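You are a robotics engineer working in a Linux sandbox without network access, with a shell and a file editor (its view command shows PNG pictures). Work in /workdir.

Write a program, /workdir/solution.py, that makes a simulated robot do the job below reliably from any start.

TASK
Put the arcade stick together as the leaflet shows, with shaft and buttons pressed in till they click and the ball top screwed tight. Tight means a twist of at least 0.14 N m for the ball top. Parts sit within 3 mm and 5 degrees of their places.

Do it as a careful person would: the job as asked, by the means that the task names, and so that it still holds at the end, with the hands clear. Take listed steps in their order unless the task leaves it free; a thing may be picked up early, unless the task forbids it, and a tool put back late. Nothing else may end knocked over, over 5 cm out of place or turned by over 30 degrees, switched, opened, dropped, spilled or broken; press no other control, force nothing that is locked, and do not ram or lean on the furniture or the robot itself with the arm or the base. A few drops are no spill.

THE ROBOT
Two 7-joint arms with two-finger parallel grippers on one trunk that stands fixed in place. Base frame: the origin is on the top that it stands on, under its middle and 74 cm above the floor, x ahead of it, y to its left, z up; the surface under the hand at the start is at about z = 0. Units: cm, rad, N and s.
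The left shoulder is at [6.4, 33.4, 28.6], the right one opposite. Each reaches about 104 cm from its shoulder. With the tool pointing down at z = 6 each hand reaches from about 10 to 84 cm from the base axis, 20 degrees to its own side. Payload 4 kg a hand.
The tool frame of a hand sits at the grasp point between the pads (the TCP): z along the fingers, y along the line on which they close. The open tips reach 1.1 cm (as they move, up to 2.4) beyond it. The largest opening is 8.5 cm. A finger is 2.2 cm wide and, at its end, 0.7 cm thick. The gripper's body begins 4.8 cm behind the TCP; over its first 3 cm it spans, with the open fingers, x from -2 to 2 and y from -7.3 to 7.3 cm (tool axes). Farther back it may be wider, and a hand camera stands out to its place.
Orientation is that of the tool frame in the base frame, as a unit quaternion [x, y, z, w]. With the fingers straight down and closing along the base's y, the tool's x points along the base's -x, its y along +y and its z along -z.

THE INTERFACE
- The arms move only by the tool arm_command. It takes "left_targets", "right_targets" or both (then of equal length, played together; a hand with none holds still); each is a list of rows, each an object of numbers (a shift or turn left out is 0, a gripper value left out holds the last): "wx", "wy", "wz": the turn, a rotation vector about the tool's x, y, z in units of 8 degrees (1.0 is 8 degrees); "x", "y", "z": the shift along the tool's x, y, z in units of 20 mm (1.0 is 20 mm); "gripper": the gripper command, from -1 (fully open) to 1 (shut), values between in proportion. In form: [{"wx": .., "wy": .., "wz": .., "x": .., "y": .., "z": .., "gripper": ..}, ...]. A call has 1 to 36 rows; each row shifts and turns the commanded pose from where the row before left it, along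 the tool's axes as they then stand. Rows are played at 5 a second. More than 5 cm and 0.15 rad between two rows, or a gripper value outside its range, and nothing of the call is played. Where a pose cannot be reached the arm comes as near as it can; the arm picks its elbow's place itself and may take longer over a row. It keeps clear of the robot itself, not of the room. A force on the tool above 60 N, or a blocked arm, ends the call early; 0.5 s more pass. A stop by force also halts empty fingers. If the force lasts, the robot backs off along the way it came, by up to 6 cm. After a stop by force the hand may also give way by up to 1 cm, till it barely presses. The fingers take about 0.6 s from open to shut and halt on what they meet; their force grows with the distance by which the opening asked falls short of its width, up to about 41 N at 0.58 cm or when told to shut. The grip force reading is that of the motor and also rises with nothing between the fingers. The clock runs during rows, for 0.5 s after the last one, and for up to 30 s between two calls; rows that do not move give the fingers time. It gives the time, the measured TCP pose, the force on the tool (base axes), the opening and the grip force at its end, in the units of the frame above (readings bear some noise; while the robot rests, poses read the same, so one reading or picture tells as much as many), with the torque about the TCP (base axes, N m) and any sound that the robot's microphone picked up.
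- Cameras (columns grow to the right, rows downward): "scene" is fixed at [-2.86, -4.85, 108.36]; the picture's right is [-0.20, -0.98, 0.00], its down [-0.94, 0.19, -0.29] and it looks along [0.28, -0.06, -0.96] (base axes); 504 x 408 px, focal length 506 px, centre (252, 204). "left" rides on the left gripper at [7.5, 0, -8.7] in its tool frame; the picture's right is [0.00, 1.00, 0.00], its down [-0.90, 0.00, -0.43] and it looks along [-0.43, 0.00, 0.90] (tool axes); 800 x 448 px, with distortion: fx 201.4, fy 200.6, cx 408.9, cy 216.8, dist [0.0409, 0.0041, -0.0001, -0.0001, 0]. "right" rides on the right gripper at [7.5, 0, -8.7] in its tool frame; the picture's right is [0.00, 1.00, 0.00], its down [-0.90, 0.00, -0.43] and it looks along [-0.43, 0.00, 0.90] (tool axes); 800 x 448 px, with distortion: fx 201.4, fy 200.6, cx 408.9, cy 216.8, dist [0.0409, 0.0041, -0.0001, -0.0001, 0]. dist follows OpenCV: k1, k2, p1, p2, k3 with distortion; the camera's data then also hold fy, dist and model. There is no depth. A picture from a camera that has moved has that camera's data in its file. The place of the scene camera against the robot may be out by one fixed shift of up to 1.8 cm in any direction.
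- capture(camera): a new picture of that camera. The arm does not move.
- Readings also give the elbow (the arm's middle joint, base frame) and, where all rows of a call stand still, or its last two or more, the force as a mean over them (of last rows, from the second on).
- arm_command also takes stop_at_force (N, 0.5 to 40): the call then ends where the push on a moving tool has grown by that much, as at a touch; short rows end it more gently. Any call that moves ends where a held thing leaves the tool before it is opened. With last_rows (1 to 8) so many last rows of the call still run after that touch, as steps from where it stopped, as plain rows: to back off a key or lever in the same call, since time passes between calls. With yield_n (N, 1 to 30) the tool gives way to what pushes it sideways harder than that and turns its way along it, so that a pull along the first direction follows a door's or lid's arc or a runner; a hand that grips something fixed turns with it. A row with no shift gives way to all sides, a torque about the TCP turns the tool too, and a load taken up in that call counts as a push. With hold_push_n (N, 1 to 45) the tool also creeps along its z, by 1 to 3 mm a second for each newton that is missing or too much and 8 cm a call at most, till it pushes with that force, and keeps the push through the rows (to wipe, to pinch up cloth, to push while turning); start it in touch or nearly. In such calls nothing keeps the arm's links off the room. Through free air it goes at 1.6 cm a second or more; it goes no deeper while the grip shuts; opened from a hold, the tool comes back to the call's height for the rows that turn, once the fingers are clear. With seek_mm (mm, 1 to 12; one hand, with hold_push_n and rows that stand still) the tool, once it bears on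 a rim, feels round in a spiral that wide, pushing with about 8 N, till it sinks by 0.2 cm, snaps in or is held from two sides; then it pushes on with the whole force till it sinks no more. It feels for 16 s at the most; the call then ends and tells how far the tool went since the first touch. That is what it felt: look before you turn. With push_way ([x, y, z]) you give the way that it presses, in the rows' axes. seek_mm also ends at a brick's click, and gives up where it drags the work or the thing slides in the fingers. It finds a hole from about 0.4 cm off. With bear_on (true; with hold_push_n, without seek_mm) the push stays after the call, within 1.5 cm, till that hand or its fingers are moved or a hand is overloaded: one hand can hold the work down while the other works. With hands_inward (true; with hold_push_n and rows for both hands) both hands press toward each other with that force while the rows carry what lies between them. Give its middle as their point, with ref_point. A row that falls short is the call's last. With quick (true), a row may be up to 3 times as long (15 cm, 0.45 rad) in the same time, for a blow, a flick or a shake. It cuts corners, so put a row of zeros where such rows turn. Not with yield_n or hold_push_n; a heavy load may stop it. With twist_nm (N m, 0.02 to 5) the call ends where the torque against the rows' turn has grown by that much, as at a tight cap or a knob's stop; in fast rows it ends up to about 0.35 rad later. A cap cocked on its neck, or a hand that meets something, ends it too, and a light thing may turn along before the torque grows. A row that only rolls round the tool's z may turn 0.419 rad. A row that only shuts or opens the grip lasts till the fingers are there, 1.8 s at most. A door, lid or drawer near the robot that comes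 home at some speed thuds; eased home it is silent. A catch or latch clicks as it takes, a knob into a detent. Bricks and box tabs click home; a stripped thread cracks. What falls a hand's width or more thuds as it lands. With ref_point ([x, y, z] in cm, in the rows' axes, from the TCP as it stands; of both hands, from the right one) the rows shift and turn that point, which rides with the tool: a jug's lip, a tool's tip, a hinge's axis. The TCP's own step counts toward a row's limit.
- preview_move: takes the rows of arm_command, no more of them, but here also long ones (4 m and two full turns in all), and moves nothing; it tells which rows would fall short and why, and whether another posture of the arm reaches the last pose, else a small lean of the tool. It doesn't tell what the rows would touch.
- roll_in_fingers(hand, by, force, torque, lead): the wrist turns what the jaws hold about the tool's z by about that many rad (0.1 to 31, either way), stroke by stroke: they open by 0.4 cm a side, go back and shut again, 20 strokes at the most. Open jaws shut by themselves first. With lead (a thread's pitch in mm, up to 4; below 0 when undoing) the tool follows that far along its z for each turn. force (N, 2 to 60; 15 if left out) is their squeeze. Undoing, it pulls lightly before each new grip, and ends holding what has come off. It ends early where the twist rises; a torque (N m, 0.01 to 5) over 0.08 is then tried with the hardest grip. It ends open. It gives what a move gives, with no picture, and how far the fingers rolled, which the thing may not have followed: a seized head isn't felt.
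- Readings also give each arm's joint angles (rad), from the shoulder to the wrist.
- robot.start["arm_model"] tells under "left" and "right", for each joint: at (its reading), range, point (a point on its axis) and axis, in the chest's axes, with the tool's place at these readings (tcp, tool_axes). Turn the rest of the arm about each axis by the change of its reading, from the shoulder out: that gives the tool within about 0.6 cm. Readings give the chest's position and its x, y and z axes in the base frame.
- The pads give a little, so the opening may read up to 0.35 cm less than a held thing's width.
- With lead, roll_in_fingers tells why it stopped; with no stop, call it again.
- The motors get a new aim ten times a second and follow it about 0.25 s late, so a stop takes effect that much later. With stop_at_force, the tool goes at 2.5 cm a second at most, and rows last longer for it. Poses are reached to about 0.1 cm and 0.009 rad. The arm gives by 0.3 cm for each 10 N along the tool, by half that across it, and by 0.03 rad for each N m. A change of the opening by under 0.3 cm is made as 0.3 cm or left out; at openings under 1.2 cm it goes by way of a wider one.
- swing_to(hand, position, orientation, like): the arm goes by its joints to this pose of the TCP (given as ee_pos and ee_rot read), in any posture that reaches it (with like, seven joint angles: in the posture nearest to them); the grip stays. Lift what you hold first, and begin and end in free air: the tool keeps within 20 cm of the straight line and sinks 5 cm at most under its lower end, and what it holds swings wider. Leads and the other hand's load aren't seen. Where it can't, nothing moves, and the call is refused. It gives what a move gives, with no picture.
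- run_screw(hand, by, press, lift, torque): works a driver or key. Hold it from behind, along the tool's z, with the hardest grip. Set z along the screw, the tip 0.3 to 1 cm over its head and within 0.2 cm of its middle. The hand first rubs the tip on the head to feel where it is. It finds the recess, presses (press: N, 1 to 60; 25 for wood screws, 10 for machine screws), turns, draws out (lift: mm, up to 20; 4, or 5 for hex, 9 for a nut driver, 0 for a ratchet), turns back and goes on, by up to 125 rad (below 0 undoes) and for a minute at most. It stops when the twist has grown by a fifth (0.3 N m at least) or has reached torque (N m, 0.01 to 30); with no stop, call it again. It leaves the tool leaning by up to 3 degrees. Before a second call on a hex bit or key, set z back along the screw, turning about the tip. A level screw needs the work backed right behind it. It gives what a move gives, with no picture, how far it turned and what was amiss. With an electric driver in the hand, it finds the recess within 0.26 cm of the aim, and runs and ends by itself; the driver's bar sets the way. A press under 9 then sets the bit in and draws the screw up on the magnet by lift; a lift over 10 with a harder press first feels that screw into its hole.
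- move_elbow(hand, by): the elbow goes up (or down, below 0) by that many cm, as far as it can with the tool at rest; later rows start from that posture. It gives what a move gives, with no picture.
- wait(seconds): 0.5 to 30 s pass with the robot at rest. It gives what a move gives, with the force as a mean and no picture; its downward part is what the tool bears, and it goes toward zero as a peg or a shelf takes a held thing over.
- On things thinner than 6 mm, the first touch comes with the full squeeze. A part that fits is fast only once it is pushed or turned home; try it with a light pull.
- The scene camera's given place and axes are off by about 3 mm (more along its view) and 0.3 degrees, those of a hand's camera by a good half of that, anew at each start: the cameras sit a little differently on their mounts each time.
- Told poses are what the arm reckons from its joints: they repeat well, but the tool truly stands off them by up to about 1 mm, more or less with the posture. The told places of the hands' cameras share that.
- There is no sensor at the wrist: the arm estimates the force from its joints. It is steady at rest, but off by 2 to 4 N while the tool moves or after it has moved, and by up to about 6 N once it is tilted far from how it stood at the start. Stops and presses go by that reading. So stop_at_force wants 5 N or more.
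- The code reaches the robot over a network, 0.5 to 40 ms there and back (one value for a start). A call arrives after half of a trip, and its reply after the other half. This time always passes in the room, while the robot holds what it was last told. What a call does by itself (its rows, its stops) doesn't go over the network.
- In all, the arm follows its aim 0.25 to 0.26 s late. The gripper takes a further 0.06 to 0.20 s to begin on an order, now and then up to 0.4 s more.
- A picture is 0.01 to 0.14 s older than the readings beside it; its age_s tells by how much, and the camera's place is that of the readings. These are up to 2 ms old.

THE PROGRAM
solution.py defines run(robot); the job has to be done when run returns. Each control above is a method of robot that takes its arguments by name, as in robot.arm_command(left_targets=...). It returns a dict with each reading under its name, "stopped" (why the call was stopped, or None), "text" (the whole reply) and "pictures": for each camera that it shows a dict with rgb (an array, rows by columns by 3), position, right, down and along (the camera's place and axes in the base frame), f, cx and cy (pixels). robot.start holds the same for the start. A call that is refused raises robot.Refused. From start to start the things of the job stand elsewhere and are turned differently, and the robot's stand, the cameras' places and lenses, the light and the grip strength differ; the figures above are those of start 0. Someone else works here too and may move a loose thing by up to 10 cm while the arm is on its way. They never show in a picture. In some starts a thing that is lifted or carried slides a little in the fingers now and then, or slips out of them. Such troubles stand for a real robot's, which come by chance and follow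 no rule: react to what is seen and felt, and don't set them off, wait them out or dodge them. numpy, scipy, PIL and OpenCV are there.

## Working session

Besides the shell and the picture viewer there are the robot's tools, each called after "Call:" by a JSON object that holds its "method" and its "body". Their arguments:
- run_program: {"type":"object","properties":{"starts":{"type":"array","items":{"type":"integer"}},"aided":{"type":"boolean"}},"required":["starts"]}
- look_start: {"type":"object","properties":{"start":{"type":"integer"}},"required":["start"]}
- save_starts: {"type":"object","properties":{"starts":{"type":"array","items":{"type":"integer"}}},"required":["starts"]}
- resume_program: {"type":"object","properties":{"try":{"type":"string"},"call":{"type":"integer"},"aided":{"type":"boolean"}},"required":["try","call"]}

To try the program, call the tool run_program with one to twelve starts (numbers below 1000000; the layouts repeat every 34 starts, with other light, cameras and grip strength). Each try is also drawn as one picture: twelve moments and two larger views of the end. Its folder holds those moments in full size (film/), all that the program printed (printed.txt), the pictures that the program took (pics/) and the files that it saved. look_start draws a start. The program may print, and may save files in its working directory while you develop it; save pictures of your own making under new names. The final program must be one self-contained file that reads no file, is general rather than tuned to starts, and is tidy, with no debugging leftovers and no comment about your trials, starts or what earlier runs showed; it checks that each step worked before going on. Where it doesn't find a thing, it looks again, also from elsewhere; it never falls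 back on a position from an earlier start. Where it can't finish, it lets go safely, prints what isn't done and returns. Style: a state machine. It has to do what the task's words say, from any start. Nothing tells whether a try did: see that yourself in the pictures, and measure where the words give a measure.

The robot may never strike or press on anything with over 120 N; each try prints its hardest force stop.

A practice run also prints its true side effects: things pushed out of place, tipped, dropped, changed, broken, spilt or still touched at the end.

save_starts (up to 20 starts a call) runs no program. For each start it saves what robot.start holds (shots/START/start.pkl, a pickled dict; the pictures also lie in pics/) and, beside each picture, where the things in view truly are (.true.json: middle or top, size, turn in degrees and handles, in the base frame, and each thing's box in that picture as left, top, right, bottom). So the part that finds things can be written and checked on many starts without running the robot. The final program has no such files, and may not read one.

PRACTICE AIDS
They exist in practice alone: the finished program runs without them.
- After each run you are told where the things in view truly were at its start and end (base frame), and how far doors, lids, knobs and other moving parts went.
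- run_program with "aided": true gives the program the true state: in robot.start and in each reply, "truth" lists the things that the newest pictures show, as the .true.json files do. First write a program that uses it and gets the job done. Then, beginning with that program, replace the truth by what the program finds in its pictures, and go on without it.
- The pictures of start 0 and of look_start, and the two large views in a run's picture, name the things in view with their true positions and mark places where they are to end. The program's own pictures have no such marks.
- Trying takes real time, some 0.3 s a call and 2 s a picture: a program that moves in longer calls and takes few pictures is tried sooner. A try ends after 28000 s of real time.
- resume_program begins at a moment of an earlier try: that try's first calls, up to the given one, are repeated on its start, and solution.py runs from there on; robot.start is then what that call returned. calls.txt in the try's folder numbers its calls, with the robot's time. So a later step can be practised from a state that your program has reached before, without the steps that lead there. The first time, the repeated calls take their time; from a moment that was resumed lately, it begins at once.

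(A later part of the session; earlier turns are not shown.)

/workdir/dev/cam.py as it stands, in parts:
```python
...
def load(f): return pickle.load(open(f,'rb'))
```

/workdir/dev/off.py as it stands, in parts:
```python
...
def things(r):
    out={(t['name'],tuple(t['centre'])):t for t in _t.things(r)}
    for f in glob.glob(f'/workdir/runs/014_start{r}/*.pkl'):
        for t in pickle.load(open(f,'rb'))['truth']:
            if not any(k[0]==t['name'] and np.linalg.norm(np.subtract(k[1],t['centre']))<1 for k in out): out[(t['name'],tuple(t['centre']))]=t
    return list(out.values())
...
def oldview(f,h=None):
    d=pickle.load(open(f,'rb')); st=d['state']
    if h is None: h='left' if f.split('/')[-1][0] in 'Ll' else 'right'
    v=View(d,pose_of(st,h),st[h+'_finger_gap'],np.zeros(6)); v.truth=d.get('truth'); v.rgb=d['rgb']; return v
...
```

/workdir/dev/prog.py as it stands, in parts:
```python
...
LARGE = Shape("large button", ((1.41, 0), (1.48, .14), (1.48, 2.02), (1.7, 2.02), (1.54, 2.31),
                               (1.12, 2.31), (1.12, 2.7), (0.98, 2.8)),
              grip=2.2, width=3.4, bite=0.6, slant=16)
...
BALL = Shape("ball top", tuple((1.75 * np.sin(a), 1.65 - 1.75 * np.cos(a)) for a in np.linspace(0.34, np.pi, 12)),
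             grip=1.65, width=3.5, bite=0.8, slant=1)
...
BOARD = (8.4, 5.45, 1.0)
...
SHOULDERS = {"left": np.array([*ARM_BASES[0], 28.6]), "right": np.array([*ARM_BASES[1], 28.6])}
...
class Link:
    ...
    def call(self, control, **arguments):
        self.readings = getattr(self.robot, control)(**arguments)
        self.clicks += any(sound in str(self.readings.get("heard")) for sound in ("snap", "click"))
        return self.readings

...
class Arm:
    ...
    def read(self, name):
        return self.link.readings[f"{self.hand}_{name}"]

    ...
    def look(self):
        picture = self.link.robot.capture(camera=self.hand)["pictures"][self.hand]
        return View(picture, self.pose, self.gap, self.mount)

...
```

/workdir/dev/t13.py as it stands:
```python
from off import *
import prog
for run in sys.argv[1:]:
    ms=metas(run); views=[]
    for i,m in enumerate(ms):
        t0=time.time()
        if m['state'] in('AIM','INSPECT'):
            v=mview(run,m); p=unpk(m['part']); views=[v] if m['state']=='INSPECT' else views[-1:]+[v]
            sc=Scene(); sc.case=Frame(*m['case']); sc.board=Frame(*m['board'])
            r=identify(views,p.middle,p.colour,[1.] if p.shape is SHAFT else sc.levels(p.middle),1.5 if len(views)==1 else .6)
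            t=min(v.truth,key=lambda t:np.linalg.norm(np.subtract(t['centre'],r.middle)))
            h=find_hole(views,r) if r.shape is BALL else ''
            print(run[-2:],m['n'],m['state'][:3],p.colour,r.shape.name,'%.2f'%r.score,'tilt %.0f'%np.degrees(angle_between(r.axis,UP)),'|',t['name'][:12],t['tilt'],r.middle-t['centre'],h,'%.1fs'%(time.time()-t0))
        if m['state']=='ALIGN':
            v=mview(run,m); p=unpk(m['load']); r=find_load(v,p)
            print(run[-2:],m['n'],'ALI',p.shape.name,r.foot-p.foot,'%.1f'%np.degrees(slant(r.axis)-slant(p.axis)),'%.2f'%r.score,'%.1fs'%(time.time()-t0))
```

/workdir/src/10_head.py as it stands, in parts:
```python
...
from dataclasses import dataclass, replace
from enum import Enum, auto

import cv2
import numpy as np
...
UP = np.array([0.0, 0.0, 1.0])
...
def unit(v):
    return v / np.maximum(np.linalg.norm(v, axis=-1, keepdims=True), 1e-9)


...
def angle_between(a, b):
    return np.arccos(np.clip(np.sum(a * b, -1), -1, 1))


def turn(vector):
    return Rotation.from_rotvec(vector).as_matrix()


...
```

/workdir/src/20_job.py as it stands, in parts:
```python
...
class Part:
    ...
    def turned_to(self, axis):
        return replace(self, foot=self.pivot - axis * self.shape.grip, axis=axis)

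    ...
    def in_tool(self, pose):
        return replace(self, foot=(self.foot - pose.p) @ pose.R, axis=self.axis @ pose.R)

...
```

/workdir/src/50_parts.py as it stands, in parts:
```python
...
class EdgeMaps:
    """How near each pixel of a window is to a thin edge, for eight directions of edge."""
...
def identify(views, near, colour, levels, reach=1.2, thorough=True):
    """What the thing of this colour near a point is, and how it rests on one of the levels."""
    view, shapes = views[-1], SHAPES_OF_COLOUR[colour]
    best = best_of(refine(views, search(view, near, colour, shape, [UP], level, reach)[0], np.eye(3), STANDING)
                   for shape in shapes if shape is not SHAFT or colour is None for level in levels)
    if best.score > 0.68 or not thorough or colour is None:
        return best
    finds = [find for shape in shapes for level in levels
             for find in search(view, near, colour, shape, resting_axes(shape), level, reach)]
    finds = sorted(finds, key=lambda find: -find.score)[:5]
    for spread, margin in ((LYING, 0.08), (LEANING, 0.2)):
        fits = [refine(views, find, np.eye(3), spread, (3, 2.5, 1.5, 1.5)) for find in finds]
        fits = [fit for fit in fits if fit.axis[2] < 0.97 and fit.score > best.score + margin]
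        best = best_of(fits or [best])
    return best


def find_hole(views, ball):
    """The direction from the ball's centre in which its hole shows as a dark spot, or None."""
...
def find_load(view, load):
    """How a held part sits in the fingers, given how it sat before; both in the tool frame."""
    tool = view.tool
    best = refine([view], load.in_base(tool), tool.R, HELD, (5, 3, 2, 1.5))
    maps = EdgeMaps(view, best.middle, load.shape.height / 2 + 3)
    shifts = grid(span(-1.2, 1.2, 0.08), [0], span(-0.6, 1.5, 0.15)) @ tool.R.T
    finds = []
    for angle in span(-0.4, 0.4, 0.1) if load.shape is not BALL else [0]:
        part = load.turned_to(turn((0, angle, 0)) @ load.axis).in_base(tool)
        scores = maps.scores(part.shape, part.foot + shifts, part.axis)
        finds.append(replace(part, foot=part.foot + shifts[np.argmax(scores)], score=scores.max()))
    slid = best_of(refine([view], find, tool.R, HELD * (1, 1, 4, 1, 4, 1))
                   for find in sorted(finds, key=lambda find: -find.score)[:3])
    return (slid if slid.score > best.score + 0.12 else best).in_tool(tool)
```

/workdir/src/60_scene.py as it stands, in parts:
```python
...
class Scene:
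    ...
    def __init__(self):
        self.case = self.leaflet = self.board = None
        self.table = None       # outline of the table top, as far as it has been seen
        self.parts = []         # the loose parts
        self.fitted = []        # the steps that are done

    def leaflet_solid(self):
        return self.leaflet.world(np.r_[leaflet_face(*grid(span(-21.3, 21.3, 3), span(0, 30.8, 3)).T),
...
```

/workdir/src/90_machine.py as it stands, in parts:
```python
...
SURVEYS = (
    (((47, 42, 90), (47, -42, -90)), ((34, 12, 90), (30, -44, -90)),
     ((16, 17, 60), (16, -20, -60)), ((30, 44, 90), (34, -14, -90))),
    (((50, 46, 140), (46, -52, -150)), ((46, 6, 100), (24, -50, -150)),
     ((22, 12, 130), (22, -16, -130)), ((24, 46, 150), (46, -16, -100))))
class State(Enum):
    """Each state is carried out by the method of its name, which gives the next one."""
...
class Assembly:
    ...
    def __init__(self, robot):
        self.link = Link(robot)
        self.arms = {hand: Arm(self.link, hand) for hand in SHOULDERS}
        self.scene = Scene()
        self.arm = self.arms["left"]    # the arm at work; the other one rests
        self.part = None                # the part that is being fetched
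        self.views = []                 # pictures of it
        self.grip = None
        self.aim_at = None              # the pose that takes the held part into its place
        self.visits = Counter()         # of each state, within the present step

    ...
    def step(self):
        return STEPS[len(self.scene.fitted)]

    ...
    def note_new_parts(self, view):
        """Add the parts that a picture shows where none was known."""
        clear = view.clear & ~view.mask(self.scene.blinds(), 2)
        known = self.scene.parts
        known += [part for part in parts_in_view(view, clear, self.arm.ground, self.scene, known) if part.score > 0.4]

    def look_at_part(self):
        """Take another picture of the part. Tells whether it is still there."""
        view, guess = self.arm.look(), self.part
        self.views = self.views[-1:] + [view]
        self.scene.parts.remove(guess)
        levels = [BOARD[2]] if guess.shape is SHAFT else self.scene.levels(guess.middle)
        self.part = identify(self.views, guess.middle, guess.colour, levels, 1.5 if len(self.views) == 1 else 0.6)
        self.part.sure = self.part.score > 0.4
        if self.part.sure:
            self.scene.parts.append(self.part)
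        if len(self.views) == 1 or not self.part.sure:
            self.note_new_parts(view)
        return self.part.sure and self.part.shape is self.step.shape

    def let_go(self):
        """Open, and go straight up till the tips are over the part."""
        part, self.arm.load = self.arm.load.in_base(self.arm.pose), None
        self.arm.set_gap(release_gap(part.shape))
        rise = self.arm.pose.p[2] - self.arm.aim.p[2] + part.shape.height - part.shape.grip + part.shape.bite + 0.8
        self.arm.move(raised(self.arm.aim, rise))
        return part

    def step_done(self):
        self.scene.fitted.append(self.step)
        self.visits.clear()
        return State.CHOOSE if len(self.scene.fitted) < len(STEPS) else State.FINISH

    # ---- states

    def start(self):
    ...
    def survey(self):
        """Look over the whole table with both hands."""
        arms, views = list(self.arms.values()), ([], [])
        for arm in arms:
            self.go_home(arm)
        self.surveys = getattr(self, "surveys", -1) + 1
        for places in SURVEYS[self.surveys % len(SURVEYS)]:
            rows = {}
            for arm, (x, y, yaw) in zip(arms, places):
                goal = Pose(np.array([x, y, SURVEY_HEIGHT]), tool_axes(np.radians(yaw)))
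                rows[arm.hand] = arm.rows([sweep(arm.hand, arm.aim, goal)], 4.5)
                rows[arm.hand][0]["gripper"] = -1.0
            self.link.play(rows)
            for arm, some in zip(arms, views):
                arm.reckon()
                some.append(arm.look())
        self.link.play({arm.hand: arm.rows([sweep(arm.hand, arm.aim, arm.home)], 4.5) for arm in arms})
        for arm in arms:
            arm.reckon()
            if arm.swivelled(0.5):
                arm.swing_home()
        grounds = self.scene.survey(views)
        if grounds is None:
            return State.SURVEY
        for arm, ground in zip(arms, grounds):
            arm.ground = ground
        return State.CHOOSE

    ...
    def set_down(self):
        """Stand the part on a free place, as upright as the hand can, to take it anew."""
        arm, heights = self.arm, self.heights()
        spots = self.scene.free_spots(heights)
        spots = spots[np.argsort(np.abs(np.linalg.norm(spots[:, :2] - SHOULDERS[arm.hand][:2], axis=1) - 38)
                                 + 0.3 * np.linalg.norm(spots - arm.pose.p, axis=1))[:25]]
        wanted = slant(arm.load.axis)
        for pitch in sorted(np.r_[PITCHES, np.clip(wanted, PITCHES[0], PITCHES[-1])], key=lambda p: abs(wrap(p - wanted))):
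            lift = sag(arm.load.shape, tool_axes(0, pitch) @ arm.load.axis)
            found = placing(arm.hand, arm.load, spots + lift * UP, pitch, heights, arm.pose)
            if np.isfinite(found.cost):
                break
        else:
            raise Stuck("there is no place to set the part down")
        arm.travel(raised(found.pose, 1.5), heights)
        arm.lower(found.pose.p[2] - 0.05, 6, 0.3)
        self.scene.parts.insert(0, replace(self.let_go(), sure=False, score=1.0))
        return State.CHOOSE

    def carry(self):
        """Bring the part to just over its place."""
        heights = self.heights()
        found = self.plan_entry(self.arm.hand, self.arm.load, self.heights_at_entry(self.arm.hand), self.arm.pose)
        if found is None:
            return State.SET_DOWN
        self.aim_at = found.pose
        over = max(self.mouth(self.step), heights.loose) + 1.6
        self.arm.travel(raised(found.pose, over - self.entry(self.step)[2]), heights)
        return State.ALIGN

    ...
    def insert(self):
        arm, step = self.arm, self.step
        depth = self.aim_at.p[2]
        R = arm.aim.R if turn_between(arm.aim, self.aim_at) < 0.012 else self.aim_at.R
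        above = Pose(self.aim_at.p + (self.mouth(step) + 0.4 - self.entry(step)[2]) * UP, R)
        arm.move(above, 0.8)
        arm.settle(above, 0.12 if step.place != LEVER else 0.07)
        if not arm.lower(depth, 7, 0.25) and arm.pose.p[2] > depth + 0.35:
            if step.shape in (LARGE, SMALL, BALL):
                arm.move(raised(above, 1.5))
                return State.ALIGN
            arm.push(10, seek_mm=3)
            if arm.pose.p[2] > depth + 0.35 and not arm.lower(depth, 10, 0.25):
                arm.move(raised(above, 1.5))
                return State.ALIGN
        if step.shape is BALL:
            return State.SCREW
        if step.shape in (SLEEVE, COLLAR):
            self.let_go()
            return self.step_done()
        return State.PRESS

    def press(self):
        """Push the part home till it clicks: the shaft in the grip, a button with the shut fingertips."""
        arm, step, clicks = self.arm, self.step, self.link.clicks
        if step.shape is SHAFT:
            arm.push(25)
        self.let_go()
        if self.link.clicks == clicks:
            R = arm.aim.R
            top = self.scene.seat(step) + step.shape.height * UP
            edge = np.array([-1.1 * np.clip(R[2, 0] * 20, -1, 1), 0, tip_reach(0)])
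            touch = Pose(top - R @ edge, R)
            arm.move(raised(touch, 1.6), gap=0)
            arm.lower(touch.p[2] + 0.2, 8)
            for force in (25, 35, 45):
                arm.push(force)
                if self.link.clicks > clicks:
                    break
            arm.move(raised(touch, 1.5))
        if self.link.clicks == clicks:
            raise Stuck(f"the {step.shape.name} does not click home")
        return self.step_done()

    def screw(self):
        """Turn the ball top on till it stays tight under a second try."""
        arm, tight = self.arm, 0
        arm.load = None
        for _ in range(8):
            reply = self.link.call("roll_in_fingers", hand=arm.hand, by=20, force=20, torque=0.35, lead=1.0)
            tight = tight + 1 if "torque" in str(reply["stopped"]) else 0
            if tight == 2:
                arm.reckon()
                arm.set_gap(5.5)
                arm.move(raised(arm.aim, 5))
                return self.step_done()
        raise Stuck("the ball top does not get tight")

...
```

```bash
cd /workdir && python - <<'EOF'
def sub(f,a,b):
    s=open(f).read(); assert s.count(a)==1,(f,a,s.count(a)); open(f,'w').write(s.replace(a,b))
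f='src/50_parts.py'
sub(f,"if best.score > 0.68 or not thorough","if best.score > (0.68 if len(views) > 1 else 0.5) or not thorough")
sub(f,"    maps = EdgeMaps(view, best.middle, load.shape.height / 2 + 3)\n","    if best.score > 0.5:\n        return best.in_tool(tool)\n    maps = EdgeMaps(view, best.middle, load.shape.height / 2 + 3)\n")
f='src/60_scene.py'
sub(f,"        self.fitted = []        # the steps that are done\n","        self.fitted = []        # the steps that are done\n        self.ball_axis = UP     # where its hole can't be seen, the ball stands on it; None once it has rolled\n")
f='src/90_machine.py'
s=open(f).read()
a=s.index('    def look_at_part'); b=s.index('    def let_go')
s=s[:a]+'''    def look_at_part(self):
        """Take another picture of the part. Tells whether it is still there, and is the one that is wanted."""
        scene, guess, wanted = self.scene, self.part, self.step.shape
        self.views = self.views[-1:] + [self.arm.look()]
        first = len(self.views) == 1
        scene.parts.remove(guess)
        levels = [BOARD[2]] if guess.colour is None else scene.levels(guess.middle)
        part = identify(self.views, guess.middle, guess.colour, levels, 1.5 if first else 0.6)
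        found = part.score > 0.4
        alike = first and {part.shape, wanted} == {LARGE, BALL}    # as they are from high above
        part = replace(part, shape=wanted, axis=UP) if alike else replace(part, sure=found)
        if found and part.shape is wanted is BALL:
            part = part.turned_to(self.ball_axis(part))
        self.part = part
        scene.parts += [part] * found
        if first or not found:
            self.note_new_parts(self.views[-1])
        return found and part.shape is wanted

    def ball_axis(self, ball):
        """How the ball is turned. If that isn't known, it is taken to lie on its side, and so gets turned over."""
        hole = find_hole(self.views, ball)
        if hole is not None:
            self.scene.ball_axis = -hole
        if self.scene.ball_axis is not None:
            return self.scene.ball_axis
        return turn(0.8 * self.visits[State.SET_DOWN] * UP) @ unit((ball.foot - SHOULDERS[self.arm.hand]) * (1, 1, 0))

'''+s[b:]
s=s.replace('''        self.scene.parts.insert(0, replace(self.let_go(), sure=False, score=1.0))
''','''        part = replace(self.let_go(), sure=False, score=1.0)
        if part.shape is BALL and self.scene.ball_axis is not None:
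            self.scene.ball_axis = UP if part.axis[2] > 0.98 else part.axis
        self.scene.parts.insert(0, part)
''')
s=s.replace('''        if found is None:
            return State.SET_DOWN
''','''        if found is None or self.step.shape is BALL and self.scene.ball_axis is not UP:
            return State.SET_DOWN
''')
s=s.replace('''        arm, step = self.arm, self.step
        depth = self.aim_at.p[2]
''','''        arm, step = self.arm, self.step
        depth, self.link.clicks = self.aim_at.p[2], 0
''')
s=s.replace("arm, step, clicks = self.arm, self.step, self.link.clicks","arm, step = self.arm, self.step").replace("self.link.clicks == clicks","not self.link.clicks").replace("self.link.clicks > clicks","self.link.clicks")
s=s.replace('''            arm.load = None
            self.link.call("wait", seconds=1.5)
''','''            if arm.load.shape is BALL:
                self.scene.ball_axis = None
            arm.load = None
            self.link.call("wait", seconds=1.5)
''')
s=s.replace('''        self.surveys = getattr(self, "surveys", -1) + 1
        for places in SURVEYS[self.surveys % len(SURVEYS)]:''','''        for places in next(self.surveys):''').replace('''        self.visits = Counter() ''','''        self.surveys = cycle(SURVEYS)
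        self.visits = Counter() ''')
open(f,'w').write(s)
sub('src/10_head.py','from enum import Enum, auto\n','from enum import Enum, auto\nfrom itertools import cycle\n')
EOF
cat > dev/t14.py <<'EOF'
from off import *
b=[t for t in things(13) if 'ball' in t['name']][0]
for n in ('L0','L2'):
    v=oldview(f'/workdir/runs/014_start13/{n}.pkl'); r=identify([v],np.array(b['centre']),'red',[0.]); h=find_hole([v],replace(r,shape=BALL)); print(r.shape.name,r.score,r.middle,h,h is not None and np.degrees(angle_between(-h,UP)))
EOF
cd dev && python t14.py && python t13.py 017_start1 | grep -v 'tilt 0' && cd .. && python build.py wrap
```

```text
ball top 0.8000762708796699 [27.67 38.41  1.7 ] None False
ball top 0.8067190441861041 [27.69 38.45  1.7 ] None False
t1 33 ALI small button [ 0.06  0.02 -0.02] -0.3 0.74 0.0s
t1 57 ALI small button [ 0.11  0.02 -0.01] -0.6 0.78 0.0s
t1 75 ALI large button [-0.05  0.04 -0.02] 0.2 0.75 0.0s
t1 93 ALI large button [-0.11 -0.13  0.05] 0.2 0.84 0.0s
t1 126 ALI large button [ 0.11 -0.12  0.  ] -0.5 0.76 0.0s
t1 143 ALI large button [ 0.13 -0.1  -0.01] -0.5 0.76 0.0s
t1 160 ALI large button [ 0.1  -0.09  0.02] -0.4 0.76 0.0s
t1 177 ALI large button [ 0.06 -0.12 -0.04] -0.5 0.82 0.0s
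t1 220 ALI large button [ 0.11  0.04 -0.02] -0.0 0.79 0.0s
t1 239 ALI large button [-0.02  0.01 -0.04] -0.2 0.75 0.0s
t1 258 ALI shaft [-0.18 -0.02  0.01] 0.7 0.63 0.0s
t1 272 ALI sleeve [-0.02  0.    0.01] 0.3 0.50 0.0s
t1 285 ALI dust collar [-0.01 -0.01 -0.05] 0.5 0.80 0.0s
t1 298 ALI ball top [ 0.05  0.   -0.1 ] 0.0 0.67 0.0s
```

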